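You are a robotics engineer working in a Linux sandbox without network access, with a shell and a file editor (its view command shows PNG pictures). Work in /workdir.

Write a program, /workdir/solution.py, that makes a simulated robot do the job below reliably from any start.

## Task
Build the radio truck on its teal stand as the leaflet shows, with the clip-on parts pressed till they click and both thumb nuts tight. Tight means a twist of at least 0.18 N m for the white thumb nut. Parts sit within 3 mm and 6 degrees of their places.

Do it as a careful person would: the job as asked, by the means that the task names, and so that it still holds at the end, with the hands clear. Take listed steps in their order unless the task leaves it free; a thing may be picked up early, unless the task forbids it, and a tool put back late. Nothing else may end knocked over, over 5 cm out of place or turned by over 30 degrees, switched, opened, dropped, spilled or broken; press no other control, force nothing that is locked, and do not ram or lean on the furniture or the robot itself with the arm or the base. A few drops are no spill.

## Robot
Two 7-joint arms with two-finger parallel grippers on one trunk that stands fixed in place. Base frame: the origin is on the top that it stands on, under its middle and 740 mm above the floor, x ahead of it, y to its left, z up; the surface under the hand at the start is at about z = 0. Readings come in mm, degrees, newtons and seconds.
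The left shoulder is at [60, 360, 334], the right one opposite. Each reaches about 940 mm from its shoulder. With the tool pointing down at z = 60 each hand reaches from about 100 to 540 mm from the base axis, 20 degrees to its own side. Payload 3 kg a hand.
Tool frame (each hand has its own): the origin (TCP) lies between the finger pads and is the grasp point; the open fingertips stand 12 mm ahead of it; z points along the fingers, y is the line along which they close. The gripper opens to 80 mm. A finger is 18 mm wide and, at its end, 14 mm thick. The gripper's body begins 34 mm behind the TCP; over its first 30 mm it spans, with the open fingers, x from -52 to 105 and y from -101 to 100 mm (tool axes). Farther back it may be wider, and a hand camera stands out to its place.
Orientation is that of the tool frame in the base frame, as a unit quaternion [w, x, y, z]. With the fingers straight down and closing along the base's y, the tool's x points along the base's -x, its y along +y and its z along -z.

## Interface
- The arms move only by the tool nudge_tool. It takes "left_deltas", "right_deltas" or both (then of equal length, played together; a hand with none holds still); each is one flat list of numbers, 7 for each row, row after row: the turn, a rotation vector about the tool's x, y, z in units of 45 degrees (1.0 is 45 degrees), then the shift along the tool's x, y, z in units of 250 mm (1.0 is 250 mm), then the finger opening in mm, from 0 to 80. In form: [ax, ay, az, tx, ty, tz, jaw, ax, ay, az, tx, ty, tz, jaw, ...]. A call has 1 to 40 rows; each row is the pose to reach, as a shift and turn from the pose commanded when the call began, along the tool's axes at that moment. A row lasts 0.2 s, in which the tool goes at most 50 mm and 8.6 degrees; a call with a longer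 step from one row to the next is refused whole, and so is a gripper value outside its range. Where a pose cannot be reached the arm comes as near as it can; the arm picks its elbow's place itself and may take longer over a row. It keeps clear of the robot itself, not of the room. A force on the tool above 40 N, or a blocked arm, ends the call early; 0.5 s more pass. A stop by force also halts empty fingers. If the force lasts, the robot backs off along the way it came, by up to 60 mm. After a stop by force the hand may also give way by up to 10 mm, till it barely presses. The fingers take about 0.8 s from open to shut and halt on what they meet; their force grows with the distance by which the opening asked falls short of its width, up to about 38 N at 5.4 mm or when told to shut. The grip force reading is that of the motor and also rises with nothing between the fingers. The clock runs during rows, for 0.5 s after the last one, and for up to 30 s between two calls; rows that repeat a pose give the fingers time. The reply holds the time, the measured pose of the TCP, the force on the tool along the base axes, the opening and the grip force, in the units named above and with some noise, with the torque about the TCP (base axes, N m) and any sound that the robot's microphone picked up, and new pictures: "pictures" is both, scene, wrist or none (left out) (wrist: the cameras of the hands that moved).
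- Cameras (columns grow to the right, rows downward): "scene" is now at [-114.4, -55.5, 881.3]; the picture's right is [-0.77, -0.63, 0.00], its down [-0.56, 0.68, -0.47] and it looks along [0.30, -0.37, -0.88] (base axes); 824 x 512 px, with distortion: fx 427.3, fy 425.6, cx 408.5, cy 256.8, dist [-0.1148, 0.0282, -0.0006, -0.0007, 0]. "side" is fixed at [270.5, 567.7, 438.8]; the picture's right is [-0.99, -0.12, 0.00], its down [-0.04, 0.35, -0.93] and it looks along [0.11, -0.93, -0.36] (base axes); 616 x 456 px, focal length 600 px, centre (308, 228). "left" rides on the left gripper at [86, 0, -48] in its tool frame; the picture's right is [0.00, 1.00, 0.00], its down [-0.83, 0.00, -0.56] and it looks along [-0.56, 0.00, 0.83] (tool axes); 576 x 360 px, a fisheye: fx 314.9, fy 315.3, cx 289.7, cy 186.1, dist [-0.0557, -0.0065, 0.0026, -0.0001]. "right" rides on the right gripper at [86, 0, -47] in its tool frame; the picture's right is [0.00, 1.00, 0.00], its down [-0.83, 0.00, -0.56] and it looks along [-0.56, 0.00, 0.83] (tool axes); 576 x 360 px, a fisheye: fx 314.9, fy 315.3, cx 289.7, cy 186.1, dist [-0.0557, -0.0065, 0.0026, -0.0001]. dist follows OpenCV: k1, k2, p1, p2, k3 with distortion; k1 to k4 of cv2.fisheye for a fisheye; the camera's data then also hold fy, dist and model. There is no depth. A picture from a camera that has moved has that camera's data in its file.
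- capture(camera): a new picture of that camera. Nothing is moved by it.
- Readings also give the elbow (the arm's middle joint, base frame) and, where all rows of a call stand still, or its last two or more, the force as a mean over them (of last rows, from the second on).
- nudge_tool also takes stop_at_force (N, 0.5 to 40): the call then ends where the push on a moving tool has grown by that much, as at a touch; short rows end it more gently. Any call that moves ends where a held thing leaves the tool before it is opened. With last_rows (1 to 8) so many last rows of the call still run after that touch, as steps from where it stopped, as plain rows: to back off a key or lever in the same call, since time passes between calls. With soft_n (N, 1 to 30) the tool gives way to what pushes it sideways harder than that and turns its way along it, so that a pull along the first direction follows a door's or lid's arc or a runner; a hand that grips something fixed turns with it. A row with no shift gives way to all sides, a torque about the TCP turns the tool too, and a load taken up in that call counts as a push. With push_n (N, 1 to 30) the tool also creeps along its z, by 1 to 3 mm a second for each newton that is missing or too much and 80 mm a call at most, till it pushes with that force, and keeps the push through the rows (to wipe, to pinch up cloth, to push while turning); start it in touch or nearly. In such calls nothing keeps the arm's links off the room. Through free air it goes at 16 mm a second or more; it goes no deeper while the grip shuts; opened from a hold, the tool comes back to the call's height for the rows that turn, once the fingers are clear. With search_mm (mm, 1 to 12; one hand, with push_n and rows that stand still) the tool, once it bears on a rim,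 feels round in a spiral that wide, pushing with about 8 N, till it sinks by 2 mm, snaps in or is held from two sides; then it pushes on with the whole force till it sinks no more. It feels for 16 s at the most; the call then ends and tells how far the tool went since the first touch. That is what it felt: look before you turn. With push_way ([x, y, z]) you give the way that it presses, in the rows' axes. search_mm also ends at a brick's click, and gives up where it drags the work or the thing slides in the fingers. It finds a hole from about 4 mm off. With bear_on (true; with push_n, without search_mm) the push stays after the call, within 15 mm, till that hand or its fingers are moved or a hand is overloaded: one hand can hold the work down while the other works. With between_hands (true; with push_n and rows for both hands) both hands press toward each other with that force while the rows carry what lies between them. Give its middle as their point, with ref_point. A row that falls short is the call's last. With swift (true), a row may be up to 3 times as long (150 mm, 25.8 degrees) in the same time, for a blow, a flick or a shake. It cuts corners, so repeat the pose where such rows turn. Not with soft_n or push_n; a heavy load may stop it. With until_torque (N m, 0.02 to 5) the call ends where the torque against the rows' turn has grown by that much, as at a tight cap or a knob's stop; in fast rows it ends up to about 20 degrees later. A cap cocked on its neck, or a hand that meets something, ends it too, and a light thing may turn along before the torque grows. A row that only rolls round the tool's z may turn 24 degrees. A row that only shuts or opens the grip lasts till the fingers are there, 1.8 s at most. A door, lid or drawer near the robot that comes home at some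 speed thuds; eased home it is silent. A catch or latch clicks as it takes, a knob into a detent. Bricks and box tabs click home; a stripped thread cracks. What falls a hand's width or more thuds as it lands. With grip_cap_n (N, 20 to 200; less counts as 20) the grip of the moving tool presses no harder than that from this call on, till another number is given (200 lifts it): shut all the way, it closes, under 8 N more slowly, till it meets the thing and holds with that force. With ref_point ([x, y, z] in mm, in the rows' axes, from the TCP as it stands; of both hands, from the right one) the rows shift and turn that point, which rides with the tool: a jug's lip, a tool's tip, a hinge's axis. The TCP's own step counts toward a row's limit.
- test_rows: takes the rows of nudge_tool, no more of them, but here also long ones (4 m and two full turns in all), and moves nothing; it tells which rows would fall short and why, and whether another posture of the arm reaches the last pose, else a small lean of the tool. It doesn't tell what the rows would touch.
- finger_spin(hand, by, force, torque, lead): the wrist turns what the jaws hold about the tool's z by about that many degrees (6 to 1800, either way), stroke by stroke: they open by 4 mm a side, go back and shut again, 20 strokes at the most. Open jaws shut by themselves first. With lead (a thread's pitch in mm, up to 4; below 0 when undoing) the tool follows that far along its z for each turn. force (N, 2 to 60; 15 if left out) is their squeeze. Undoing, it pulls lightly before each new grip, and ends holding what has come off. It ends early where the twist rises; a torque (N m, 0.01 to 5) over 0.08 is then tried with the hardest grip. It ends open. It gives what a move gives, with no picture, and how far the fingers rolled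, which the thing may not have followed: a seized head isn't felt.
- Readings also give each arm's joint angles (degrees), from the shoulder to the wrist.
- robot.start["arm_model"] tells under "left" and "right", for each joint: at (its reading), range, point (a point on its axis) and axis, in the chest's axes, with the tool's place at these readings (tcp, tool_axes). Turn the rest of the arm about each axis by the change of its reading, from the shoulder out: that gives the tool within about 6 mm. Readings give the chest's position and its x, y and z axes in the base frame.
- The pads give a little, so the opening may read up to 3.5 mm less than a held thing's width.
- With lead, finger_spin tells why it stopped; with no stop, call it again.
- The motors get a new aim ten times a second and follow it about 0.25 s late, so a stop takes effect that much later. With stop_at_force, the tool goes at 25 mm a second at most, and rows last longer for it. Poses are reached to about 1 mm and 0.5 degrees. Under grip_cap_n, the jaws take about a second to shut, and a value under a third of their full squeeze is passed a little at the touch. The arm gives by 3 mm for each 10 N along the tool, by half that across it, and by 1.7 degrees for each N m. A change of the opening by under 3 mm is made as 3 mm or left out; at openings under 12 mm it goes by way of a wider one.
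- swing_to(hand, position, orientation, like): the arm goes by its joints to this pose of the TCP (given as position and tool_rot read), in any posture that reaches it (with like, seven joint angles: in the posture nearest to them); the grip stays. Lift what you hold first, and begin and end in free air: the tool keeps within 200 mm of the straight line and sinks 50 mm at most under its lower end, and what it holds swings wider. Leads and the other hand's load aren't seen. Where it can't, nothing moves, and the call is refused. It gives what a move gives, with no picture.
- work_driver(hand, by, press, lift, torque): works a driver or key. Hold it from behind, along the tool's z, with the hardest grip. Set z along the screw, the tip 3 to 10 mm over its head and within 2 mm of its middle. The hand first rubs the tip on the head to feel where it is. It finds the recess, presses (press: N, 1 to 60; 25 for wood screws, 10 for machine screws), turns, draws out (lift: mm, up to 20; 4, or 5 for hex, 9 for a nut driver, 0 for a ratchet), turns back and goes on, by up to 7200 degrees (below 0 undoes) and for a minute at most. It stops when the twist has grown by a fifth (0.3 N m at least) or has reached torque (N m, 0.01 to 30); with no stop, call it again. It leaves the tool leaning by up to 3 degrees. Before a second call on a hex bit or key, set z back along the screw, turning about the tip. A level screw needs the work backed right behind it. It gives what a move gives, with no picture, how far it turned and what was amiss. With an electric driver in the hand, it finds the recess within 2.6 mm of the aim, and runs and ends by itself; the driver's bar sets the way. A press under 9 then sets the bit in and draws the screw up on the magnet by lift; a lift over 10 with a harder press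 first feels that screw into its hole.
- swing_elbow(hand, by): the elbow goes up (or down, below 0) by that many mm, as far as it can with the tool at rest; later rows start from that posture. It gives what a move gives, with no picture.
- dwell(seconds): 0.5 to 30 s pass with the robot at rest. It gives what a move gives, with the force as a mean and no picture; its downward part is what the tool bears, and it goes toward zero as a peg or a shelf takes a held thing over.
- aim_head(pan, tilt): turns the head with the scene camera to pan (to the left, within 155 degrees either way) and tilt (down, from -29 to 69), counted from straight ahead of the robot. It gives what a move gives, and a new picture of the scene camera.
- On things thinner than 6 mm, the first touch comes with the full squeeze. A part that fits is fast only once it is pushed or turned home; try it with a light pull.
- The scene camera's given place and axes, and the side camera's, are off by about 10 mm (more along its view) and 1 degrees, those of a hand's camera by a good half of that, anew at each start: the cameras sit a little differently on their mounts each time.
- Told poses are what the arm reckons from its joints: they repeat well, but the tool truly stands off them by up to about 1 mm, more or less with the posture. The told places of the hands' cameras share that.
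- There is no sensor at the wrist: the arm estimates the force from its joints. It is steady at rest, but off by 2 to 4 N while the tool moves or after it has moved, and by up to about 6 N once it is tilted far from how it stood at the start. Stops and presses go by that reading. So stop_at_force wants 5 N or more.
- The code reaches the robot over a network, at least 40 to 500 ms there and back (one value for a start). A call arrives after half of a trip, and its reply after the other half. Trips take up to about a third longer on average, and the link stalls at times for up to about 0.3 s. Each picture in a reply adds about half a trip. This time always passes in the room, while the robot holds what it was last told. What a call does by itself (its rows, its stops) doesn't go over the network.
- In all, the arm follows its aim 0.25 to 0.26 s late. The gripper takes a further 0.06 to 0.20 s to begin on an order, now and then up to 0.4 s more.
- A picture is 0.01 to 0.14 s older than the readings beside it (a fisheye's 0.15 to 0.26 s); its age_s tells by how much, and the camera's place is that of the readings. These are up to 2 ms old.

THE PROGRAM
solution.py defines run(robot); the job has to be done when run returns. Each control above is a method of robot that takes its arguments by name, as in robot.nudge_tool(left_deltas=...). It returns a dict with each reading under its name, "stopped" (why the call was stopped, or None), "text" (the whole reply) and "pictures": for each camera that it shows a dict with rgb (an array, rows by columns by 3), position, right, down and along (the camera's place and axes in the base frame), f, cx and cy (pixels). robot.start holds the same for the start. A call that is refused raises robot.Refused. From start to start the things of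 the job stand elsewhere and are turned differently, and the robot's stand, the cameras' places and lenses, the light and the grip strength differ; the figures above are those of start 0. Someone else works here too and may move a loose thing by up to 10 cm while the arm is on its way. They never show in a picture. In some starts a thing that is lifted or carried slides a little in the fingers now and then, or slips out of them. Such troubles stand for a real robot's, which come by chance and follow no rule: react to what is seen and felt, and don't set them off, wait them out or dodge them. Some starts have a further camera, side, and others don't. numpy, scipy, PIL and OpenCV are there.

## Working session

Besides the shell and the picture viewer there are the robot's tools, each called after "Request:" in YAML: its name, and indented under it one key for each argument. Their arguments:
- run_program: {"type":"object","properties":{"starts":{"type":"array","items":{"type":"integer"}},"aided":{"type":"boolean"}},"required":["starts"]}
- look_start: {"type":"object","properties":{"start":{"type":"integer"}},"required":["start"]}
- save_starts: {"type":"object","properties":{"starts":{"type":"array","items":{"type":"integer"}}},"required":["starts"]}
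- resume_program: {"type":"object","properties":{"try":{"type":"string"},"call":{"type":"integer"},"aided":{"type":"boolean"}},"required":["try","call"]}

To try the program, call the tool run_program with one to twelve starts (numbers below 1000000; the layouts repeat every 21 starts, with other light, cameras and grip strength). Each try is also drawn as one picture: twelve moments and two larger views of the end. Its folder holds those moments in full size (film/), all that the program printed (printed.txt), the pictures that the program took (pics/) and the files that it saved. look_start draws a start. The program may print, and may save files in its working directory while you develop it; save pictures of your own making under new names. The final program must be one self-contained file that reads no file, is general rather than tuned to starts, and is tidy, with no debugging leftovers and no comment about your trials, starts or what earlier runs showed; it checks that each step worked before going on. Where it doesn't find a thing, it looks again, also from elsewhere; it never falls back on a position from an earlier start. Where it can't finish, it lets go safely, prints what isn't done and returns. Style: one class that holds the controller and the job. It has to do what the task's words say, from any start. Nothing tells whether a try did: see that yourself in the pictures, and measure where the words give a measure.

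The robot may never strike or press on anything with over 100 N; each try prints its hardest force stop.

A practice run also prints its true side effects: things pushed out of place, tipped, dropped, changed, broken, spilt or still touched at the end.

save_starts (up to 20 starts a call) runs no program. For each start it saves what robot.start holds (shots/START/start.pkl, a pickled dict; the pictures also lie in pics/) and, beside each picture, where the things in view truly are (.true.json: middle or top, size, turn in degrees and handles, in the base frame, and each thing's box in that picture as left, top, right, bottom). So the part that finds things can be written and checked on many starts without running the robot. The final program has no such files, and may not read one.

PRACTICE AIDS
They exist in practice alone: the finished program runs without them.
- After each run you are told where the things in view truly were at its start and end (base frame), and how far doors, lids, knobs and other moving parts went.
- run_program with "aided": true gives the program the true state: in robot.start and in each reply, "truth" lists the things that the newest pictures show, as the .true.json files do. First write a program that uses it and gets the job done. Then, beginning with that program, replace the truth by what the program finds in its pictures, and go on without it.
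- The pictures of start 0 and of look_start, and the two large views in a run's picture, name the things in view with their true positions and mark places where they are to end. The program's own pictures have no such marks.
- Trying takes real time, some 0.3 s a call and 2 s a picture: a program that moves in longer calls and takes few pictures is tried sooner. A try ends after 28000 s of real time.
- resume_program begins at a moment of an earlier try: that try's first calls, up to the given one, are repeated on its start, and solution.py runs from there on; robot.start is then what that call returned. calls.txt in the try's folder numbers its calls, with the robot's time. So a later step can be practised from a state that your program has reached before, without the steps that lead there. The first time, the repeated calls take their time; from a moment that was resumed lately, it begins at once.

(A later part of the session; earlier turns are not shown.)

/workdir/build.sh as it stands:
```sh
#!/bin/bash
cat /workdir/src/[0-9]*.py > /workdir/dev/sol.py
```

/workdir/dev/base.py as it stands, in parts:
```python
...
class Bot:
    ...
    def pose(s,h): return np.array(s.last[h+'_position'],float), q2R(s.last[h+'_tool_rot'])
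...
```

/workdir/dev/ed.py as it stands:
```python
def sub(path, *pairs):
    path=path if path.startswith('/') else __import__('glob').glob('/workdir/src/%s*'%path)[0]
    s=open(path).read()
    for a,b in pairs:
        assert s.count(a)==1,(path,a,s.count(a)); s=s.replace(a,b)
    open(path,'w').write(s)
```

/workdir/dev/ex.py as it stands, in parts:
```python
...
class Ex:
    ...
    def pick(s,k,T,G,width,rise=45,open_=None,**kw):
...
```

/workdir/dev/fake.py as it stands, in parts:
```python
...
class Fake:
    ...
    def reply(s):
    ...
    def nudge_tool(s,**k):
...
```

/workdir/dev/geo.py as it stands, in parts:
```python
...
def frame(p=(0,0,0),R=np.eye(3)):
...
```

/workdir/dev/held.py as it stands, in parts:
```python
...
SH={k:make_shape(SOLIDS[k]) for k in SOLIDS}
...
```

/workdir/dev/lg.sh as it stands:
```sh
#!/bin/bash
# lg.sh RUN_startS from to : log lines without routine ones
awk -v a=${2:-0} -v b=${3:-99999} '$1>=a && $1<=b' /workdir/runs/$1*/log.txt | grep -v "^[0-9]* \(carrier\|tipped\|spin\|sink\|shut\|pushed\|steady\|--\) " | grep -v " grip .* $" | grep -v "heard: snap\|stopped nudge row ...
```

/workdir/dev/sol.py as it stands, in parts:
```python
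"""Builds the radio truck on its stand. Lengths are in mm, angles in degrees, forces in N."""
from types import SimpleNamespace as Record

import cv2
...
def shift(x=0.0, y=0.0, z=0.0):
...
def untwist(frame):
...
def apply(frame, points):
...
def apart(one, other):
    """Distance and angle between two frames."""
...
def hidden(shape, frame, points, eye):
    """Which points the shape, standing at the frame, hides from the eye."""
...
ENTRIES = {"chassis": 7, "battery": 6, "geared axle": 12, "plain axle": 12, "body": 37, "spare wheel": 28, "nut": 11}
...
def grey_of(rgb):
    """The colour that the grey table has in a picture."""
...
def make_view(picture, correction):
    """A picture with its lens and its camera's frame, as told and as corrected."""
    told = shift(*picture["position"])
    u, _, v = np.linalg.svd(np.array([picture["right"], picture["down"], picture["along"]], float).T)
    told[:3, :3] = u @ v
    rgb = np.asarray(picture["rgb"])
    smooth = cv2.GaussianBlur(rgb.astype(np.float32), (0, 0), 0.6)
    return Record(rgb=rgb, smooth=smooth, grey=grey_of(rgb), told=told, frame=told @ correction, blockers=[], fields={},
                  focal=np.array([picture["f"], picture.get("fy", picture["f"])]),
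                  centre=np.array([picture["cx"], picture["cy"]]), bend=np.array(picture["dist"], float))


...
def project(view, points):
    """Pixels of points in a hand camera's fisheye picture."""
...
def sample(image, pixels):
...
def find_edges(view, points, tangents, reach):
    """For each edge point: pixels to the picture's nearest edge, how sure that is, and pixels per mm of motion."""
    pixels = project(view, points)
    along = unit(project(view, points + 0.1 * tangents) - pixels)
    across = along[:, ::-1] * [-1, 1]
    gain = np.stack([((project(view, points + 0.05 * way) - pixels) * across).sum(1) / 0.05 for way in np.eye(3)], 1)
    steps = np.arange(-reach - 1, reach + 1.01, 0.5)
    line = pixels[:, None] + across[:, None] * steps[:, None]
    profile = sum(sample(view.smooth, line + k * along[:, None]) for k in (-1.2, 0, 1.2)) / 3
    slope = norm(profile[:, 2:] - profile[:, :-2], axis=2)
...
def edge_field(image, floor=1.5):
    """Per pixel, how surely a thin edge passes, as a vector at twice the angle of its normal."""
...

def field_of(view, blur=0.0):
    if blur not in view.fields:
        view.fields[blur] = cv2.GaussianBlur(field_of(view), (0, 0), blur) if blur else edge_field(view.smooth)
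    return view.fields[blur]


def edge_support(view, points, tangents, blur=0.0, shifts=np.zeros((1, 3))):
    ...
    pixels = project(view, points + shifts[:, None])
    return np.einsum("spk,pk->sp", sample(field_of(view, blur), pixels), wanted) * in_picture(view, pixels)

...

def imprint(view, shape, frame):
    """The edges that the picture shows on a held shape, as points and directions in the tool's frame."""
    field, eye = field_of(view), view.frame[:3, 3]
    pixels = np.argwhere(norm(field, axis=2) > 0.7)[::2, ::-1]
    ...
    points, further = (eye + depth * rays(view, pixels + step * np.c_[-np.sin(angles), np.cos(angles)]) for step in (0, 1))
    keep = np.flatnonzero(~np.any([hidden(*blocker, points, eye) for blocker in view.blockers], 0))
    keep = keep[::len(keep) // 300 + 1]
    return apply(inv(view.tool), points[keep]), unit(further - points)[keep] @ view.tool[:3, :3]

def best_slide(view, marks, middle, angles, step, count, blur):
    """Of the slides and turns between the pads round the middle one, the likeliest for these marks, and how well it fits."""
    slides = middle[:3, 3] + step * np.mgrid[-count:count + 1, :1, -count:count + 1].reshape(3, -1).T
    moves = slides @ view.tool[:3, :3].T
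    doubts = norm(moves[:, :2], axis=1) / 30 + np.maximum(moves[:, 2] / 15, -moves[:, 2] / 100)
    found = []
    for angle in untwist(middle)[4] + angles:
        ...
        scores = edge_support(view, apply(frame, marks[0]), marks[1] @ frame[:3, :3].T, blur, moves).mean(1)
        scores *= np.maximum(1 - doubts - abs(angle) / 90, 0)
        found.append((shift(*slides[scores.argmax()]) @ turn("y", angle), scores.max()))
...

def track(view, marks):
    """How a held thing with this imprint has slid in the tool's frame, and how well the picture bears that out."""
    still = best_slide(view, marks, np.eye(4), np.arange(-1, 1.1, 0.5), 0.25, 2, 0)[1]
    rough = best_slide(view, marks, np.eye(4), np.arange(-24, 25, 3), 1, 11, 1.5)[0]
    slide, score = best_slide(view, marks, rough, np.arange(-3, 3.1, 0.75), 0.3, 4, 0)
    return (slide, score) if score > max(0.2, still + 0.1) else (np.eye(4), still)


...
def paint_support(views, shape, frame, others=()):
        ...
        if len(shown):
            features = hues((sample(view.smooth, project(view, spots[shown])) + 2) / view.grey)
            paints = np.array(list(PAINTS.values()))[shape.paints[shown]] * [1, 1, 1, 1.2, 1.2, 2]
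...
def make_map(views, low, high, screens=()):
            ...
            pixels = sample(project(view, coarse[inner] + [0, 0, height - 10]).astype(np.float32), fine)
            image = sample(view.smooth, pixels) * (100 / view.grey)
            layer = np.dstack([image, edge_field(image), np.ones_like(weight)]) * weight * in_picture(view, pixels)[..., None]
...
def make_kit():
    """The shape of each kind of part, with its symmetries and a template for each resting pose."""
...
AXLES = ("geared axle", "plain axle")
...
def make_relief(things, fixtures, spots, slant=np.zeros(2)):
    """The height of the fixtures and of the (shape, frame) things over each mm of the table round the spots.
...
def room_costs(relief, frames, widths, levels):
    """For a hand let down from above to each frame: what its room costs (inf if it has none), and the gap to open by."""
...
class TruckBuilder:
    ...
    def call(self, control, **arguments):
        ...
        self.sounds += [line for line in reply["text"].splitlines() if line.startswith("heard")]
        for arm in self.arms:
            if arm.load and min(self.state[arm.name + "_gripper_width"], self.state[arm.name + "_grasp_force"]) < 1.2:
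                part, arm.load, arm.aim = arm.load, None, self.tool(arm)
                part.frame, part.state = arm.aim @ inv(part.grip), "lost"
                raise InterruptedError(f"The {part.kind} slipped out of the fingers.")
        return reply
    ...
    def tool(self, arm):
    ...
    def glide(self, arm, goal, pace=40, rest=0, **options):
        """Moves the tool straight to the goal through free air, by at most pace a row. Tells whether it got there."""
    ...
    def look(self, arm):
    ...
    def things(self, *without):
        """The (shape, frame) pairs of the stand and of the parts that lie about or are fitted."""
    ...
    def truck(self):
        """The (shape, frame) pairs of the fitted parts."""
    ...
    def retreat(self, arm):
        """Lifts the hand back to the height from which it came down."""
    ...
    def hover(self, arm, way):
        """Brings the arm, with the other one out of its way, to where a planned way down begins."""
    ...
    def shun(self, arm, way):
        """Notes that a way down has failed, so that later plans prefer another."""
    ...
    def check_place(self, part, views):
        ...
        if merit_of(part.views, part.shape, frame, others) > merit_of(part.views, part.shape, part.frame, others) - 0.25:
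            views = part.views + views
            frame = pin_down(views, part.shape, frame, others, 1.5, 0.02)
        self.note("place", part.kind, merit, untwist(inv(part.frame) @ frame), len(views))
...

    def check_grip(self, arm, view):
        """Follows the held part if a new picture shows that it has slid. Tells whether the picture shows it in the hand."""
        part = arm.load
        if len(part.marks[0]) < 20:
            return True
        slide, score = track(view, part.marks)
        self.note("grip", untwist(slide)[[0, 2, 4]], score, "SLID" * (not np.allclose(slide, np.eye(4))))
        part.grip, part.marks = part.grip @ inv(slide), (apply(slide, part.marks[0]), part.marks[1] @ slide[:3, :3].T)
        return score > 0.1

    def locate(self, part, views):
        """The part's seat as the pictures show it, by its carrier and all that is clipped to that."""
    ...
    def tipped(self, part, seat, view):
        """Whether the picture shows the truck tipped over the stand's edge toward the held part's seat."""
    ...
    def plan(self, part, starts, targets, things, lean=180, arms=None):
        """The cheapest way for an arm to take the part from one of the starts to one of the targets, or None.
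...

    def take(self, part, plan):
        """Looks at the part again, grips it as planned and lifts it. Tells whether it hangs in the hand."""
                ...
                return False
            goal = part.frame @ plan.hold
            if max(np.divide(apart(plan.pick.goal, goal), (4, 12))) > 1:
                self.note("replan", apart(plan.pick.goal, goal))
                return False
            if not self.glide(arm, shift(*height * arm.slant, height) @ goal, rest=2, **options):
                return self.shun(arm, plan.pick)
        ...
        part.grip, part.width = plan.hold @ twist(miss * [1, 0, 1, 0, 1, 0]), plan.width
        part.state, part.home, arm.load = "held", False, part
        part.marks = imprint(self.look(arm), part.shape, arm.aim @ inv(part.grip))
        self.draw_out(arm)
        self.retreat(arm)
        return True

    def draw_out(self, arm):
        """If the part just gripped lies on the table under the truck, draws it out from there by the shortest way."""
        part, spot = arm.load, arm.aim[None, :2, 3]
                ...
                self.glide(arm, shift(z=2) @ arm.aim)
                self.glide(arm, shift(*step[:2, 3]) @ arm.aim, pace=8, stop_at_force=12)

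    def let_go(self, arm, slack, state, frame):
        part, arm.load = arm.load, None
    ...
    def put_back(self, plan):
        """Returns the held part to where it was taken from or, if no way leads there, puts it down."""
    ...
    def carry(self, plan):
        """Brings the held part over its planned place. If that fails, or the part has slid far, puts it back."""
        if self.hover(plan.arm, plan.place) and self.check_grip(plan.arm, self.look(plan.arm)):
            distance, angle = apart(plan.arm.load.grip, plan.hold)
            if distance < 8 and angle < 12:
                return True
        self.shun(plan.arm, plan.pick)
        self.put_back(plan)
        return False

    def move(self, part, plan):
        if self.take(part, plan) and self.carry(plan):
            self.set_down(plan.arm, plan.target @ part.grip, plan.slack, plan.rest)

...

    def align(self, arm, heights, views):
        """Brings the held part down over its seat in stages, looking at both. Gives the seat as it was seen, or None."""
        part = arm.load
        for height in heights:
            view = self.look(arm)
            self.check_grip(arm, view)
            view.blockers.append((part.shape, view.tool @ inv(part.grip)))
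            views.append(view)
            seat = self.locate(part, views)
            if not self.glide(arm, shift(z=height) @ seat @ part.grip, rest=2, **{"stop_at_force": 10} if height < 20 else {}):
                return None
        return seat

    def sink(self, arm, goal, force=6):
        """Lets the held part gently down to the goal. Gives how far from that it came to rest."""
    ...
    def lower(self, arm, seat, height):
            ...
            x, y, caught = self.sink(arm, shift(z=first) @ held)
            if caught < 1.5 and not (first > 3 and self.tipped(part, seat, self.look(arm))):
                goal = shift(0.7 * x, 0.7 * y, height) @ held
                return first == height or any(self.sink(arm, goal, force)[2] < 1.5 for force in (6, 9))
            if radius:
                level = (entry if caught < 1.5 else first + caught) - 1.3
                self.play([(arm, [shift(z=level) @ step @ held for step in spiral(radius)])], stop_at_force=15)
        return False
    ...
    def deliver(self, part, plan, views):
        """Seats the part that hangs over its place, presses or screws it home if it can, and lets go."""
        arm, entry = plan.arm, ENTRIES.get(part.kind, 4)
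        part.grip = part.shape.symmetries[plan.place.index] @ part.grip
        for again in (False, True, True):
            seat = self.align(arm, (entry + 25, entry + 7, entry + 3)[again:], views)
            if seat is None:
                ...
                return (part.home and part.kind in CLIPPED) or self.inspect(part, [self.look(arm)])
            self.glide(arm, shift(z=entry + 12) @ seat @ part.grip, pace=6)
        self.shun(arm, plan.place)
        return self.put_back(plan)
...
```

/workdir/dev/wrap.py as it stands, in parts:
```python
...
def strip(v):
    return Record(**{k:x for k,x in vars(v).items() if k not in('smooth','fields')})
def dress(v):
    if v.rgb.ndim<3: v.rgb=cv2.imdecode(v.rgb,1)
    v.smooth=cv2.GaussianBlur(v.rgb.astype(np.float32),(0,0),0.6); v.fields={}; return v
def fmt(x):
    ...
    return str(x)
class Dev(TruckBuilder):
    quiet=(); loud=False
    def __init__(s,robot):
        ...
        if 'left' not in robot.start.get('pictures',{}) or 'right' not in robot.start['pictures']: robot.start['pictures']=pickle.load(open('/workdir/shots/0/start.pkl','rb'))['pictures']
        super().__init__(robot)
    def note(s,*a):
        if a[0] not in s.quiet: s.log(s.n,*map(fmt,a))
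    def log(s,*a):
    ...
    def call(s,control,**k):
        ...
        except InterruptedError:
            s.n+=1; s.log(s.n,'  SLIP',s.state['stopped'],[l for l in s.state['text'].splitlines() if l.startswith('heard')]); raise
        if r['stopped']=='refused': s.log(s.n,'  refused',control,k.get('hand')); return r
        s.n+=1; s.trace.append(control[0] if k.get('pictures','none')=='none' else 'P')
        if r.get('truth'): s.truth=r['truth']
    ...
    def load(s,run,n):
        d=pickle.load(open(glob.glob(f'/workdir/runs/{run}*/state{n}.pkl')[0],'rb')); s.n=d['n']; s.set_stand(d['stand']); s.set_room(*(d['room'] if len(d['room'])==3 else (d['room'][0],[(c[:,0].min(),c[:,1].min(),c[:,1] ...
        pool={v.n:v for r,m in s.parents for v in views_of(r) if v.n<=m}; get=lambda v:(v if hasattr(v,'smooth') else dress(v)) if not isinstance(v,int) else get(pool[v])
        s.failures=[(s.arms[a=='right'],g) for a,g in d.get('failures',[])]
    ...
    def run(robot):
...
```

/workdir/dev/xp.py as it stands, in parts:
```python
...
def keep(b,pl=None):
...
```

```bash
cd /workdir/dev; cat slides.py | head -60; echo ------; cat t_slide.py | head -50; echo -----; cat sv.py; echo ------; cat multi.py; ls ../runs | tail -12; ls ../runs/056_start0 | head -20; du -sh ../runs; df -h /workdir | tail -1
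```

```text
"collects (imprint view, later views, true slide) from runs -> /tmp/slides.pkl"
from held import *
out=[]
for r in sys.argv[1:]:
    first=None
    for v in views_of(r):
        h=[(k,T) for k,T,s in v.things if s=='held']
        if not h: first=None; continue
        k,T=h[0]
        if first is None: first=v; grip=inv(T)@v.tool; t0=truth_of(v,k,T); T0=T; case=Record(run=r,kind=k,first=v,grip=grip,later=[]); out.append(case); continue
        T=v.tool@inv(grip); t=truth_of(v,k,T); d=dt=None
        if t and t0 and 'tilt' in t:
            d=inv(T)[:3,:3]@(t['centre']-apply(T,SH[k].middle))-inv(T0)[:3,:3]@(t0['centre']-apply(T0,SH[k].middle)); tl=lambda U:np.degrees(np.arccos(np.clip(U[2,2],-1,1)))
            dt=(t['tilt']-tl(T)) if k not in('geared axle','plain axle','nut','spare wheel') else 0
            d=grip[:3,:3].T@d
        case.later.append(Record(view=v,d=d,dt=dt))
pickle.dump(out,open('/tmp/slides.pkl','wb'))
print(len(out),sum(len(c.later) for c in out))
for c in out:
    last=np.zeros(4)
    for l in c.later:
        if l.d is not None and (norm(l.d-last[:3])>1.9 or abs(l.dt-last[3])>3): print(c.run[4:],c.first.n,l.view.n,c.kind,'tool',l.d.round(1),'base',(l.view.tool[:3,:3]@l.d).round(1),'tilt %.0f'%l.dt); last=np.r_[l.d,l.dt]
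------
from held import *
import sol
C=pickle.load(open('/tmp/slides.pkl','rb'))
def imprint2(view, shape, frame, others):
    field, eye = field_of(view), view.frame[:3, 3]
    points, tangents = seen_edges(view, shape, frame, (), 500)
    offsets, weights, gain = find_edges(view, points, tangents, 5)
    points = points + gain * (offsets * (weights > 0.4) / (gain ** 2).sum(1))[:, None]
    pixels = np.argwhere(norm(field, axis=2) > 0.7)[::2, ::-1]
    pixels = pixels[in_picture(view, pixels, 4)]
    enter, leave = cast(shape, apply(inv(frame), eye), rays(view, pixels) @ frame[:3, :3])
    depth = np.where(enter < leave + MARG, enter, np.inf).min(1)
    pixels, depth = pixels[np.isfinite(depth)], depth[np.isfinite(depth), None]
    angles = np.arctan2(*field[pixels[:, 1], pixels[:, 0]].T[::-1]) / 2
    spots, further = (eye + depth * rays(view, pixels + step * np.c_[-np.sin(angles), np.cos(angles)]) for step in (0, 1))
    keep = np.flatnonzero(~np.any([hidden(*blocker, spots, eye) for blocker in view.blockers+others], 0))
    keep = keep[::len(keep) // 200 + 1]
    k2=np.flatnonzero(~np.any([hidden(*blocker, points, eye) for blocker in view.blockers+others], 0))
    if not MODEL: k2=k2[:0]
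    return apply(inv(view.tool), np.vstack([spots[keep],points[k2]])), np.vstack([unit(further - spots)[keep],tangents[k2]]) @ view.tool[:3, :3]
def track2(view, marks, others):
    points=apply(view.tool,marks[0]); eye=view.frame[:3,3]
    near=[(s,f) for s,f in others if norm(apply(f,s.middle)-points.mean(0))<s.radius+80]
    covered=np.any([hidden(*o,points+step,eye+step) for o in near for step in [(0,0,0),(0,0,-6),(0,0,6)]]+[np.zeros(len(points),bool)],0)
    if covered.mean()>0.1: return np.eye(4),-1,-1
    marks=marks[0][~covered],marks[1][~covered]
    still = best_slide(view, marks, np.eye(4), np.arange(-1, 1.1, 0.5), 0.25, 2, 0)[1]
    rough = best_slide(view, marks, np.eye(4), np.arange(-24, 25, 3), 1, 11, 1.5)[0]
    slide, score = best_slide(view, marks, rough, np.arange(-3, 3.1, 0.75), 0.3, 4, 0)
    return slide,score,still
MODEL,MARG=int(sys.argv[1]),float(sys.argv[2]); n=0
oth=lambda v:[(SH[k],T) for k,T,s in v.things if s=='fitted']
for c in C:
    if c.run=='056_start2' and c.first.n>700: continue
    v=dress(c.first); m=imprint2(v,SH[c.kind],v.tool@inv(c.grip),oth(v)); v.smooth=v.fields=None
    for l in c.later:
        w=dress(l.view); s,a,b=track2(w,m,oth(w)); w.smooth=w.fields=None; n+=1
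        real=l.d is not None and norm(l.d)>2 and (w.tool[:3,:3]@l.d)[2]<-1.9
        flag=a>b+0.04 and (norm(s[:3,3])>1.2 or abs(untwist(s)[4])>3)
        if flag or real: print(c.run[9:],c.first.n,w.n,c.kind[:7],len(m[0]),'REAL' if real else '?' if l.d is None else '',l.d[[0,2]].round(1) if real else '',fmt(untwist(s)[[0,2,4]]),'%.2f %.2f'%(a,b))
        if real: break
print(n)
-----
from sol import *
import pickle,glob,time
np.set_printoptions(suppress=True,precision=2,linewidth=200)
def dress(v):
    v.smooth=cv2.GaussianBlur(v.rgb.astype(np.float32),(0,0),0.6); v.fields={}; v.grey=grey_of(v.rgb); return v
def survey(n):
    d=pickle.load(open(sorted(glob.glob(f'/workdir/runs/*_start{n}/survey.pkl'))[-1],'rb')); d['views']=[dress(v) for v in d['views']]; return d
def sheet(ims,n,name):
    h=max(i.shape[0] for i in ims); w=max(i.shape[1] for i in ims); ims=[np.pad(i,((0,h-i.shape[0]),(0,w-i.shape[1]),(0,0))) for i in ims]
    ims+=[ims[0]*0]*(-len(ims)%n); cv2.imwrite(name,np.vstack([np.hstack(ims[i:i+n]) for i in range(0,len(ims),n)]))
from lay import things
NAMES={'truck chassis':'chassis','truck battery':'battery','truck body':'body','truck motor':'motor','radio receiver':'receiver','truck bumper':'bumper','white thumb nut':'nut','truck seat':'seat','truck aerial':'aerial','exhaust stack':'exhaust'}
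def true_frames(n,SH):
    out=[]
    for t in things(n%21):
        k=NAMES.get(t['name'],t['name']); T=turn('z',t['yaw'])
        if t['tilt']>45: T=T@(turn('z',180)@turn('y',-90) if k=='bull bar' else turn('y',t['tilt']))
        T[:3,3]=np.array(t['centre'])-T[:3,:3]@SH[k].middle
        if t['tilt'] in(0,90,97): T[2,3]-=apply(T,SH[k].corners)[:,2].min()
        out.append((k,T))
    return out
------
"multi.py RUN:n:kind[:r] ... -> m1.png (overlay tiles)"
import sys,subprocess,cv2,numpy as np
from wrap import *
from sv import sheet
SH={}; V={}; ims=[]; S=int(__import__('os').environ.get('S',330)); cols=int(__import__('os').environ.get('C',5))
for a in sys.argv[1:]:
    run,ns,kind,*rest=a.split(':'); r=int(rest[0]) if rest else 80; vs=V.get(run) or V.setdefault(run,views_of(run))
    for n in map(int,ns.split(',')):
        v=dress(min(vs,key=lambda v:abs(v.n-n))); im=np.clip(255*(v.rgb[...,::-1]/np.percentile(v.rgb,99))**0.75,0,255).astype(np.uint8)
        th=[(SH.get(k) or SH.setdefault(k,make_shape(SOLIDS[k])),T,st,k) for k,T,st in v.things]
        c=np.array([288,180.]); z=S/2/r
        m=sorted([(st!='held',norm(T[:3,3]-v.tool[:3,3]),i) for i,(s,T,st,k) in enumerate(th) if k==kind.replace('_',' ')])
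        if m: s,T=th[m[0][2]][:2]; c=project(v,apply(T,s.middle))
        M=np.array([[z,0,0],[0,z,0.]]); M[:,2]=z*(r-c); im=cv2.warpAffine(im,M,(S,S),flags=cv2.INTER_CUBIC if z>1 else cv2.INTER_AREA)
        for s,T,st,k in th if len(rest)<2 else []:
            if norm(T[:3,3]-v.tool[:3,3])>330: continue
            pts=seen_edges(v,s,T,[(a,b) for a,b,_,_ in th if b is not T and norm(b[:3,3]-T[:3,3])<150],250)[0]
            for p in project(v,pts)@M[:,:2].T+M[:,2]: cv2.circle(im,(int(round(p[0])),int(round(p[1]))),int(z>1.5),(0,255,0) if st=='held' else (255,0,255),-1)
        cv2.putText(im,run.split('start')[-1]+':'+str(v.n),(3,14),0,0.5,(0,255,255),1); ims.append(im)
sheet(ims,min(cols,len(ims)),'/workdir/m1.png')
051_start1
052_start0
052_start1
052_start2
052_start8
053_start2
054_start2
055_start2
056_start0
056_start1
056_start2
056_start8
calls.txt
film
film.png
log.txt
pics
printed.txt
solution.py
state1037.pkl
state105.pkl
state1076.pkl
state1103.pkl
state1128.pkl
state1192.pkl
state1199.pkl
state1203.pkl
state1226.pkl
state1264.pkl
state1280.pkl
state1282.pkl
state1324.pkl
3.7G	../runs
/dev/vda        252G  6.1G   76G   8% /
```

```bash
cd /workdir/runs; grep -h "SLIP\|left the\|leaves" 056_*/log.txt 052_*/log.txt | cut -c1-220 | head -30; grep -h " shut " 056_*/log.txt | awk '{print $4, $3-$4, $5}' | sort -n | awk '{k=$1; if(!(k in lo)||$2<lo[k])lo[k]=$2; if(!(k in hi)||$2>hi[k])hi[k]=$2; n[k]++} END{for(k in n) print k,n[k],lo[k],hi[k]}' | sort -n
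```

```text
896   SLIP stopped (left hand): the held thing left the tool; the commanded pose is now the measured one ['heard: thud']
1050   SLIP stopped (right hand): the held thing left the tool; the commanded pose is now the measured one ['heard: thud']
1529   SLIP None []
1640   stopped swing stopped (left hand): the held thing left the tool
470   SLIP None []
171   SLIP stopped (right hand): the held thing left the tool; the commanded pose is now the measured one ['heard: thud']
1252   SLIP stopped in row 1 (right hand): the held thing left the tool; the commanded pose is now the measured one ['heard: thud']
222   SLIP stopped in row 1 (left hand): the held thing left the tool; the commanded pose is now the measured one ['heard: thud']
105   stopped nudge row 2 (right hand): the held thing left the tool
114   stopped nudge row 2 (right hand): the held thing left the tool
134   stopped nudge row 2 (right hand): the held thing left the tool
146   stopped nudge row 2 (left hand): the held thing left the tool
679   stopped nudge row 2 (left hand): the held thing left the tool
691   stopped nudge row 2 (right hand): the held thing left the tool
703   stopped nudge row 2 (left hand): the held thing left the tool
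713   stopped nudge row 2 (left hand): the held thing left the tool
740   stopped nudge row 2 (right hand): the held thing left the tool
742   SLIP stopped in row 3 (right hand): the held thing left the tool; the commanded pose is now the measured one []
776   stopped nudge row 2 (right hand): the held thing left the tool
1542   SLIP stopped (right hand): the held thing left the tool; the commanded pose is now the measured one ['heard: thud']
235   stopped nudge row 2 (right hand): the held thing left the tool
564   SLIP stopped (right hand): the held thing left the tool; the commanded pose is now the measured one []
141   SLIP stopped in row 3 (right hand): the held thing left the tool; the commanded pose is now the measured one []
5.80 4 -1.1 -0.7
14 4 -1.3 -1.3
14.60 8 -0.8 -0.6
21.60 1 -0.3 -0.3
24.30 2 -0.3 -0.3
25.80 8 -1.2 -0.6
26.20 4 0 0.1
31.60 7 -0.5 0.1
32.40 5 -0.6 -0.2
33.40 1 0.4 0.4
33.80 5 -0.3 0
39.20 1 -1.8 -1.8
45.20 2 -0.1 0
50.60 5 -1.7 -1.2
51.80 4 -0.3 0
52.00 39 -0.7 -0.2
53.60 8 -1.9 -0.3
55.20 11 -19.3 -16.7
55.40 3 -0.3 0
57.20 6 -0.2 0.3
57.60 13 -0.6 -0.2
```

```bash
cd /workdir; W=130 dev/lg.sh 056_start1 | head -120; cat runs/056_start1/printed.txt | head
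```

```text
21 mount left [3.6 0.7 8.8 -0.7 -0.4 -0.0] [324.6 0.1 -0.3] [0.63 2315]
72 mount right [-4.0 -2.7 4.1 -0.3 1.0 0.1] [325.8 0.1 -0.1] [0.62 2288]
87 shift seat right 0.85 0.13 [429.13 -171.91]
103 shift bull bar left 1.79 2.73 [248.68 -241.83]
111 shift bull bar left 2.60 2.73 [248.68 -241.83]
118 shift bull bar right 2.57 2.73 [248.68 -241.83]
141 shift spare wheel right 1.10 0.34 [235.00 202.59]
158 shift receiver right 1.44 0.38 [310.00 202.59]
175 shift beacon left 0.82 0.13 [385.00 -202.41]
195 shift exhaust right 1.72 3.13 [400.00 -448.31]
203 replan [4.09 2.61]
203 shift exhaust right 1.63 3.13 [400.00 -448.31]
223 shift nut right 0.95 0.40 [460.00 -442.41]
240 shift bumper left 0.99 0.97 [440.65 -7.41]
259 == chassis left 2.34 [49 0 16 13 0 180] 8.00 4.00 [8 7]
283 grip [-0.6 0.9 2.3] 0.38 SLID
295 == motor left 1.51 [8 3 20 0 0 0] 8.00 2.00 [0 0]
320 pecks [0.61] at [0.0 0.0 0.0] [0.1 0.2 -0.0]
329 shift battery right 1.26 0.56 [475.00 307.59]
348 == battery left 0.56 [0 0 20 0 0 0] 8.00 4.00 [0 0]
375 == receiver right 0.38 [0 0 17 0 0 0] 8.00 4.00 [0 0]
397 pecks [0.75] at [0.0 0.0 0.0] [-0.0 0.0 0.0]
402 == geared axle right 0.00 [0 43 4 0 0 90] 8.00 4.00 [0 0]
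430 == plain axle right 0.84 [0 43 -4 -125 -125 -4] 8.00 4.00 [15 4]
460 == bumper left 1.18 [-8 0 15 -25 0 178] 8.00 4.00 [15 15]
470   SLIP None []
492 found bumper 0.67 [388.2 -67.3 12.4] [1.0 -0.0 0.0]
492 seek bumper 10 []
492 shift bumper left 3.27 1.91 [164.35 -142.41]
494    heard: thud
494 place bumper 0.37 [0.0 -0.9 -3.1 0.4 -0.0 -0.0] 6
518 found bumper 1.22 [452.9 -49.5 6.8] [-0.0 0.0 1.0]
518 seek bumper 12 []
518 == bumper left 1.36 [-7 0 16 -25 0 178] 8.00 4.00 [15 15]
547 pecks [3.5 3.1 3.0 3.3 3.1 2.9 2.1] at [-0.0 1.6 -0.0] [-0.9 1.6 -0.2]
580 pecks [1.0 1.0 0.4 0.8 0.4 0.6 0.3 0.4 0.5 1.8 2.5 2.9 2.8 2.8 2.4 1.8 1.3] at [-2.7 1.6 -0.8] [-3.0 1.6 -0.9]
591 thumb bumper left 1.22 [-1.0 0.0 24.0 0.0 0.0 150.0] 0.00
608 == bull bar right 2.73 [16 0 11 0 56 0] 8.00 4.00 [33 56]
615 replan [4.52 0.35]
615 == bull bar right 2.82 [16 0 11 0 56 0] 8.00 4.00 [34 56]
644 pecks [2.4 4.7 4.7 2.3] at [-0.8 -0.8 -1.1] [-0.2 -0.4 -0.3]
653 == body left 0.83 [-9 0 17 0 8 0] 8.00 4.00 [8 7]
663 inspect battery 2.57 0.83 [-0.3 0.4 2.4 -0.4 0.2 0.1]
691 inspect body 2.75 1.12 [-1.5 -1.2 -1.0 0.1 0.2 -0.7]
691 == spare wheel right 0.39 [-1 0 17 0 -8 0] 8.00 4.00 [8 7]
714 grip [0.3 3.0 0.8] 0.58 SLID
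727 == nut right 0.40 [0 0 15 0 0 0] 8.00 4.00 [0 0]
766 == nut left 1.10 [0 0 15 0 0 180] 8.00 4.00 [0 0]
794 grip [0.0 2.3 0.0] 0.59 SLID
808 shift roll bar right 1.33 3.82 [281.10 247.59]
830 == roll bar left 3.82 [-10 0 33 0 -48 0] 8.00 4.00 [48 48]
852 pecks [0.65] at [0.0 0.0 0.0] [-0.3 0.5 0.4]
857 == seat left 0.19 [0 0 15 0 0 0] 8.00 4.00 [0 0]
875 pecks [2.23] at [0.0 0.0 0.0] [-0.3 0.5 -0.0]
880 == exhaust right 3.13 [-10 0 19 0 -56 0] 8.00 4.00 [33 56]
902 pecks [1.41] at [0.0 0.0 0.0] [0.1 -0.1 -0.2]
907 == aerial left 0.20 [0 0 90 0 0 0] 8.00 4.00 [0 0]
928 pecks [2.05] at [0.0 0.0 0.0] [1.4 -0.0 -0.0]
933 == cab left 0.16 [-9 0 32 0 -8 0] 8.00 4.00 [8 7]
962 pecks [1.25] at [0.0 0.0 0.0] [-0.3 -0.1 0.0]
967 == beacon left 0.13 [0 0 15 0 0 0] 8.00 4.00 [0 0]
987 pecks [1.81] at [0.0 0.0 0.0] [0.3 0.5 -0.0]
992 == beacon left 0.17 [0 0 15 0 0 0] 8.00 4.00 [0 0]
1012 pecks [1.17] at [0.0 0.0 0.0] [0.1 0.2 -0.0]
The bumper slipped out of the fingers.
The truck is built.
calls 1019 1650 s cpu 263 MB 1184
```

```bash
cd /workdir/dev; cat > /tmp/e1.py <<'EOF'
from ed import sub
sub('10_',("from types import SimpleNamespace as Record\n","from functools import lru_cache\nfrom types import SimpleNamespace as Record\n"))
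sub('30_',
('''    rgb = np.asarray(picture["rgb"])
    smooth = cv2.GaussianBlur(rgb.astype(np.float32), (0, 0), 0.6)
    return Record(rgb=rgb, smooth=smooth, grey=grey_of(rgb), told=told, frame=told @ correction, blockers=[], fields={},
                  focal=np.array([picture["f"], picture.get("fy", picture["f"])]),
                  centre=np.array([picture["cx"], picture["cy"]]), bend=np.array(picture["dist"], float))
''','''    rgb = np.asarray(picture["rgb"], np.uint8)
    return Record(rgb=rgb, image=(rgb.tobytes(), rgb.shape), grey=grey_of(rgb), told=told, frame=told @ correction,
                  blockers=[], focal=np.array([picture["f"], picture.get("fy", picture["f"])]),
                  centre=np.array([picture["cx"], picture["cy"]]), bend=np.array(picture["dist"], float))


@lru_cache(12)
def smoothed(image):
    return cv2.GaussianBlur(np.frombuffer(image[0], np.uint8).reshape(image[1]).astype(np.float32), (0, 0), 0.6)
'''),
("sample(view.smooth, line + k","sample(smoothed(view.image), line + k"),
('''def field_of(view, blur=0.0):
    if blur not in view.fields:
        view.fields[blur] = cv2.GaussianBlur(field_of(view), (0, 0), blur) if blur else edge_field(view.smooth)
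    return view.fields[blur]
''','''@lru_cache(24)
def field_of(image, blur):
    return cv2.GaussianBlur(field_of(image, 0), (0, 0), blur) if blur else edge_field(smoothed(image))
'''),
("sample(field_of(view, blur), pixels)","sample(field_of(view.image, blur), pixels)"),
('''def imprint(view, shape, frame):
    """The edges that the picture shows on a held shape, as points and directions in the tool's frame."""
    field, eye = field_of(view), view.frame[:3, 3]''','''def imprint(view, shape, frame, others):
    """The edges that the picture shows on a held shape past the others, as points and directions in the tool's frame."""
    field, eye = field_of(view.image, 0), view.frame[:3, 3]'''),
("for blocker in view.blockers], 0))\n    keep = keep[::","for blocker in view.blockers + others], 0))\n    keep = keep[::"),
('''def best_slide(view, marks, middle, angles, step, count, blur):
    """Of the slides and turns between the pads round the middle one, the likeliest for these marks, and how well it fits."""''',
'''def best_slide(view, marks, leeway, middle, angles, step, count, blur):
    """Of the slides and turns between the pads round the middle one, the likeliest for these marks, and how well it fits.

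    A thing slides down most readily; other ways count for nothing from the leeway on."""'''),
("    doubts = norm(moves[:, :2], axis=1) / 30 + np.maximum(moves[:, 2] / 15, -moves[:, 2] / 100)\n","    doubts = norm(moves[:, :2], axis=1) / leeway + np.maximum(moves[:, 2] / leeway, -moves[:, 2] / 50)\n"),
("abs(angle) / 90, 0)","abs(angle) / (4 * leeway), 0)"),
('''def track(view, marks):
    """How a held thing with this imprint has slid in the tool's frame, and how well the picture bears that out."""
    still = best_slide(view, marks, np.eye(4), np.arange(-1, 1.1, 0.5), 0.25, 2, 0)[1]
    rough = best_slide(view, marks, np.eye(4), np.arange(-24, 25, 3), 1, 11, 1.5)[0]
    slide, score = best_slide(view, marks, rough, np.arange(-3, 3.1, 0.75), 0.3, 4, 0)
    return (slide, score) if score > max(0.2, still + 0.1) else (np.eye(4), still)
''','''def track(view, marks, leeway, others):
    """How a held thing with this imprint has slid in the tool's frame, if the picture plainly shows it past the others."""
    points, eye = apply(view.tool, marks[0]), view.frame[:3, 3]
    if len(points) < 20 or any(hidden(*other, points - drop, eye).mean() > 0.1 for other in others for drop in (0, [0, 0, 6])):
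        return np.eye(4)
    still = best_slide(view, marks, 30, np.eye(4), np.arange(-1, 1.1, 0.5), 0.25, 2, 0)[1]
    rough = best_slide(view, marks, leeway, np.eye(4), np.arange(-24, 25, 3), 1, 11, 1.5)[0]
    slide, score = best_slide(view, marks, leeway, rough, np.arange(-3, 3.1, 0.75), 0.3, 4, 0)
    return slide if score > max(0.25, still + 0.12) else np.eye(4)
'''))
sub('35_',("sample(view.smooth, project(view, spots[shown]))","sample(smoothed(view.image), project(view, spots[shown]))"),
("sample(view.smooth, pixels) * (100","sample(smoothed(view.image), pixels) * (100"))
sub('50_',('''        for arm in self.arms:
            if arm.load and min(self.state[arm.name + "_gripper_width"], self.state[arm.name + "_grasp_force"]) < 1.2:
''','''        for arm in self.arms:
            if arm.load and "left the tool" in (reply["stopped"] or ""):
                self.state.update(self.robot.nudge_tool(pictures="none", **{arm.name + "_deltas": [0] * 14}))
            if arm.load and self.state[arm.name + "_gripper_width"] < 2:
'''))
sub('55_',('''    def check_grip(self, arm, view):
        """Follows the held part if a new picture shows that it has slid. Tells whether the picture shows it in the hand."""
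        part = arm.load
        if len(part.marks[0]) < 20:
            return True
        slide, score = track(view, part.marks)
        self.note("grip", untwist(slide)[[0, 2, 4]], score, "SLID" * (not np.allclose(slide, np.eye(4))))
        part.grip, part.marks = part.grip @ inv(slide), (apply(slide, part.marks[0]), part.marks[1] @ slide[:3, :3].T)
        return score > 0.1
''','''    def check_grip(self, arm, knocked=False):
        """Takes a picture, and follows the held part if it has slid in the fingers, by its weight or by a knock."""
        part, view = arm.load, self.look(arm)
        slide = track(view, part.marks, 30 if knocked else 5, self.truck())
        if not np.allclose(slide, np.eye(4)):
            self.note("SLID", untwist(slide)[[0, 2, 4]])
        part.grip = part.grip @ inv(slide)
        part.marks = imprint(view, part.shape, view.tool @ inv(part.grip), self.truck())
        view.blockers.append((part.shape, view.tool @ inv(part.grip)))
        return view
'''),
("            views = part.views + views\n","            views = part.views[-6:] + views\n"))
sub('70_',('''            goal = part.frame @ plan.hold
            if max(np.divide(apart(plan.pick.goal, goal), (4, 12))) > 1:
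                self.note("replan", apart(plan.pick.goal, goal))
                return False
''','''            goal = part.frame @ plan.hold
            if not self.still_fits(part, plan, goal):
                self.note("replan", apart(plan.pick.goal, goal))
                return False
'''),
('''    def take(self, part, plan):''','''    def still_fits(self, part, plan, goal):
        """Whether the planned way down still serves if it leads to this goal."""
        change = max(np.divide(apart(plan.pick.goal, goal), (4, 12)))
        relief = make_relief(self.things(part), self.fixtures, goal[None, :2, 3], plan.pick.slant)
        return change < 1 or (change < 3 and np.isfinite(room_costs(relief, goal, plan.width, [(plan.gap, 1, 0)])[0]))

    def take(self, part, plan):'''),
('''        part.state, part.home, arm.load = "held", False, part
        part.marks = imprint(self.look(arm), part.shape, arm.aim @ inv(part.grip))
        self.draw_out(arm)
        self.retreat(arm)
''','''        part.state, part.home, part.squeezed, arm.load = "held", False, width, part
        part.marks = imprint(self.look(arm), part.shape, arm.aim @ inv(part.grip), self.truck())
        plan.pick.goal = self.draw_out(arm) @ goal
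        plan.start = plan.pick.goal @ inv(plan.hold)
        self.retreat(arm)
'''),
('''draws it out from there by the shortest way."""''','''draws it out by the shortest way. Gives that shift."""'''),
('''                self.glide(arm, shift(*step[:2, 3]) @ arm.aim, pace=8, stop_at_force=12)
''','''                self.glide(arm, shift(*step[:2, 3]) @ arm.aim, pace=8, stop_at_force=12)
        return shift(*arm.aim[:2, 3] - spot[0])
'''),
('''        if self.hover(plan.arm, plan.place) and self.check_grip(plan.arm, self.look(plan.arm)):
            distance, angle = apart(plan.arm.load.grip, plan.hold)
            if distance < 8 and angle < 12:
                return True
        self.shun(plan.arm, plan.pick)
        self.put_back(plan)
        return False

    def move(self, part, plan):
        if self.take(part, plan) and self.carry(plan):
''','''        arm, part = plan.arm, plan.arm.load
        if self.hover(arm, plan.place):
            view = self.check_grip(arm)
            distance, angle = apart(part.grip, plan.hold)
            if distance < 8 and angle < 12 and (part.kind in AXLES or abs(view.opening - part.squeezed) < 2.5):
                return view
        self.shun(arm, plan.pick)
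        return self.put_back(plan)

    def move(self, part, plan):
        if self.take(part, plan) and self.carry(plan):
'''),
('''        """Brings the held part over its planned place. If that fails, or the part has slid far, puts it back."""''',
'''        """Brings the held part over its planned place and gives a picture from there; puts it back if that fails or it has slid far."""'''))
sub('75_',('''    def align(self, arm, heights, views):
        """Brings the held part down over its seat in stages, looking at both. Gives the seat as it was seen, or None."""
        part = arm.load
        for height in heights:
            view = self.look(arm)
            self.check_grip(arm, view)
            view.blockers.append((part.shape, view.tool @ inv(part.grip)))
            views.append(view)
            seat = self.locate(part, views)
            if not self.glide(arm, shift(z=height) @ seat @ part.grip, rest=2, **{"stop_at_force": 10} if height < 20 else {}):
                return None
        return seat
''','''    def align(self, arm, heights, views):
        """Brings the held part down over its seat in stages, looking at both. Gives the seat as it was seen, or None."""
        part = arm.load
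        for stage, height in enumerate(heights):
            views += [self.check_grip(arm)] if stage else []
            seat = self.locate(part, views)
            if not self.glide(arm, shift(z=height) @ seat @ part.grip, rest=2, **{"stop_at_force": 10} if height < 20 else {}):
                return None
        return seat
'''),
('''            if caught < 1.5 and not (first > 3 and self.tipped(part, seat, self.look(arm))):
                goal = shift(0.7 * x, 0.7 * y, height) @ held
                return first == height or any(self.sink(arm, goal, force)[2] < 1.5 for force in (6, 9))
            if radius:
                level = (entry if caught < 1.5 else first + caught) - 1.3
''','''            free = caught < (2.6 if first < 3 else 1.5)
            if free and not (first > 3 and self.tipped(part, seat, self.look(arm))):
                goal = shift(0.7 * x, 0.7 * y, height) @ held
                return first == height or any(self.sink(arm, goal, force)[2] < most for force, most in ((6, 1.5), (9, 3.5)))
            if radius:
                level = (entry if free else first + caught) - 1.3
'''),
("(entry + 25, entry + 7, entry + 3)[again:], views)","(entry + 7, entry + 3) if again else (entry + 25, entry + 7, entry + 3), views)"),
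('''            self.glide(arm, shift(z=entry + 12) @ seat @ part.grip, pace=6)
''','''            self.glide(arm, shift(z=entry + 7) @ seat @ part.grip, pace=6)
            views.append(self.check_grip(arm, knocked=True))
'''),
('''        arm, entry = plan.arm, ENTRIES.get(part.kind, 4)
        part.grip''','''        arm, entry, view = plan.arm, ENTRIES.get(part.kind, 4), self.carry(plan)
        if not view:
            return None
        views.append(view)
        part.grip'''),
('''        """Seats the part that hangs over its place, presses''','''        """Carries the held part to its place, seats it, presses'''))
sub('80_',("self.take(part, plan) and self.carry(plan):\n                self.deliver","self.take(part, plan):\n                self.deliver"))
EOF
python3 /tmp/e1.py; cd ..; ./build.sh; grep -n "\.smooth\|\.fields" src/*.py; grep -ln "smooth\|fields" dev/*.py | tr '\n' ' '
```

```text
src/30_vision.py:83:    profile = sum(sample(view.smooth, line + k * along[:, None]) for k in (-1.2, 0, 1.2)) / 3
src/30_vision.py:148:    if blur not in view.fields:
src/30_vision.py:149:        view.fields[blur] = cv2.GaussianBlur(field_of(view), (0, 0), blur) if blur else edge_field(view.smooth)
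src/30_vision.py:150:    return view.fields[blur]
src/35_detect.py:39:            features = hues((sample(view.smooth, project(view, spots[shown])) + 2) / view.grey)
src/35_detect.py:72:            image = sample(view.smooth, pixels) * (100 / view.grey)
dev/sol.py dev/sv.py dev/t_grip2.py dev/t_p.py dev/t_pres.py dev/t_slide.py dev/wrap.py Traceback (most recent call last):
  File "/tmp/e1.py", line 1, in <module>
    from ed import sub
ModuleNotFoundError: No module named 'ed'
```

```bash
cd /workdir/dev; sed -i 's/(entry + 7, entry + 3) if again else (entry + 25, entry + 7, entry + 3), views)/(entry + 25, entry + 7, entry + 3)[2 * again:], views)/' /tmp/e1.py; PYTHONPATH=. python3 /tmp/e1.py; cd ..; ./build.sh; grep -n "\.smooth\|\.fields" src/*.py
cat > /tmp/e2.py <<'EOF'
from ed import sub
sub('/workdir/dev/wrap.py',
("if k not in('smooth','fields')})","if k not in('smooth','fields','image')})"),
("    v.smooth=cv2.GaussianBlur(v.rgb.astype(np.float32),(0,0),0.6); v.fields={}; return v","    if not hasattr(v,'image'): v.image=(v.rgb.tobytes(),v.rgb.shape)\n    return v"),
("(v if hasattr(v,'smooth') else dress(v))","dress(v)"),
('''        super().__init__(robot)
''','''        super().__init__(Counting(robot,s))
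'''),
('''            s.n+=1; s.log(s.n,'  SLIP',s.state['stopped'],[l for l in s.state['text'].splitlines() if l.startswith('heard')]); raise''','''            s.log(s.n,'  SLIP',(s.state['stopped'] or '')[:50],[l for l in s.state['text'].splitlines() if l.startswith('heard')]); raise'''),
("        s.n+=1; s.trace.append","        s.trace.append"),
('''class Dev(TruckBuilder):''','''class Counting:
    def __init__(s,robot,b): s.__dict__.update(robot=robot,b=b)
    def __getattr__(s,name):
        x=getattr(s.robot,name)
        if name in('Refused','reply') or not callable(x): return x
        def f(**k):
            r=x(**k); s.b.n+=1; return r
        return f
class Dev(TruckBuilder):'''))
sub('/workdir/dev/sv.py',("    v.smooth=cv2.GaussianBlur(v.rgb.astype(np.float32),(0,0),0.6); v.fields={}; v.grey","    v.image=(v.rgb.tobytes(),v.rgb.shape); v.grey"))
EOF
cd dev; PYTHONPATH=. python3 /tmp/e2.py
cat > t_slide.py <<'EOF'
from held import *
C=pickle.load(open('/tmp/slides.pkl','rb')); L=float(sys.argv[1]); n=0
oth=lambda v:[(SH[k],T) for k,T,s in v.things if s=='fitted' and k!='stand']
for c in C:
    if c.run=='056_start2' and c.first.n>700: continue
    v=dress(c.first); m=imprint(v,SH[c.kind],v.tool@inv(c.grip),oth(v)); g=c.grip
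    for l in c.later:
        w=dress(l.view); s=track(w,m,L,oth(w)); n+=1; g=g@inv(s); m=imprint(w,SH[c.kind],w.tool@inv(g),oth(w))
        real=l.d is not None and norm(l.d)>2 and (w.tool[:3,:3]@l.d)[2]<-1.9
        if not np.allclose(s,np.eye(4)) or real: print(c.run[9:],c.first.n,w.n,c.kind[:7],len(m[0]),'REAL' if real else '?' if l.d is None else '',l.d[[0,2]].round(1) if l.d is not None else '',fmt(untwist(s)[[0,2,4]]))
        if real: break
print(n)
EOF
export OMP_NUM_THREADS=1 OPENBLAS_NUM_THREADS=1; ls -la /tmp/slides.pkl; time python3 t_slide.py 5 | cut -c1-200 | head -40
```

```text
-rw-r--r-- 1 agent agent 144378686 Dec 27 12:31 /tmp/slides.pkl
0 238 243 battery 293 REAL [-1.1  2. ] [0.0 0.0 0.0]
0 353 360 nut 167 REAL [1.  3.1] [0.7 3.0 0.0]
0 411 417 bumper 258 REAL [-0.   2.2] [0.0 0.0 0.0]
1 277 283 chassis 300 REAL [-0.4  2.6] [0.0 0.0 0.0]
1 710 714 spare w 260 REAL [1.2 3. ] [0.3 3.0 0.0]
1 785 794 nut 211 REAL [0.5 2.6] [0.0 2.7 0.0]
2 242 249 motor 268 REAL [-0.2  2.2] [0.0 0.0 0.0]
2 637 642 bumper 287  [-0.2  0.4] [2.7 9.7 0.0]
8 96 101 bull ba 290 REAL [-0.8  2.7] [0.0 0.0 0.0]
288
real	0m43.308s
user	0m43.879s
sys	0m1.253s
```

```bash
cd /workdir/dev; export OMP_NUM_THREADS=1 OPENBLAS_NUM_THREADS=1; cat t_plan.py | head -30; cat > /tmp/t1.py <<'EOF'
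from wrap import *
import resource
t=time.time(); kit=make_kit(); print(time.time()-t, resource.getrusage(0).ru_maxrss//1000)
for k,s in kit.items():
    print(k,[(t.pose[2,:3].round(2).tolist(),int(apply(t.pose,s.centre)[2]),int(apply(t.pose,s.corners)[:,2].max())) for t in s.templates])
EOF
PYTHONPATH=. python3 /tmp/t1.py | cut -c1-330
```

```text
from sv import *
from fake import Fake
import sys
def setup(n):
    b=TruckBuilder(Fake(n)); b.find_stand(); x,y=b.stand.frame[:2,3]
    x=275 if x<312 else 325; y=round(y/50)*50; b.set_stand(shift(x,y)@turn('z',-90))
    TF=true_frames(n,b.kit); P=np.array([T[:2,3] for k,T in TF]); far=P[P[:,0]>x+185,1]-y
    lo=max([-215]+[v+35 for v in far if v<0]); hi=min([215]+[v-35 for v in far if v>0])
    b.set_room(y-540,[(x+190,y+lo,y+hi),(x+190,y+385,y+900)],y+365)
    b.parts=[Record(kind=k,shape=b.kit[k],frame=T,state='loose') for k,T in TF]
    for a in b.arms: b.robot.q[a.name]=PARK.copy()
    b.state.update(b.robot.reply())
    return b
if __name__=='__main__':
  for n in map(int,sys.argv[1:]):
    b=setup(n); F={'stand':b.stand.frame}; out=[]; t0=time.time()
    for k,par,p in STEPS:
        T=F[par]@shift(*p); F[k]=T
        part=next((q for q in b.parts if q.kind==k and q.state=='loose'),None)
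        if part is None: part=Record(kind=k,shape=b.kit[k],frame=shift(b.stand.frame[0,3]-120,b.stand.frame[1,3]*0.3+150),state='loose'); b.parts.append(part)
        t=time.time(); pl=b.plan(part,T@part.shape.symmetries,b.arms)
        out.append('%s %s'%(k[:5],'%s%.1f'%(pl.arm.name[0],pl.cost) if pl else '--')+('(%.0fs)'%(time.time()-t) if time.time()-t>8 else ''))
        part.frame,part.state=T,'fitted'
    print(n,b.stand.frame[:2,3],'%.0fs'%(time.time()-t0),'|'.join(out),flush=True)Traceback (most recent call last):
  File "/tmp/t1.py", line 1, in <module>
    from wrap import *
  File "/workdir/dev/wrap.py", line 2, in <module>
    from sol import *
  File "/workdir/dev/sol.py", line 5, in <module>
    import cv2
ModuleNotFoundError: No module named 'cv2'
```

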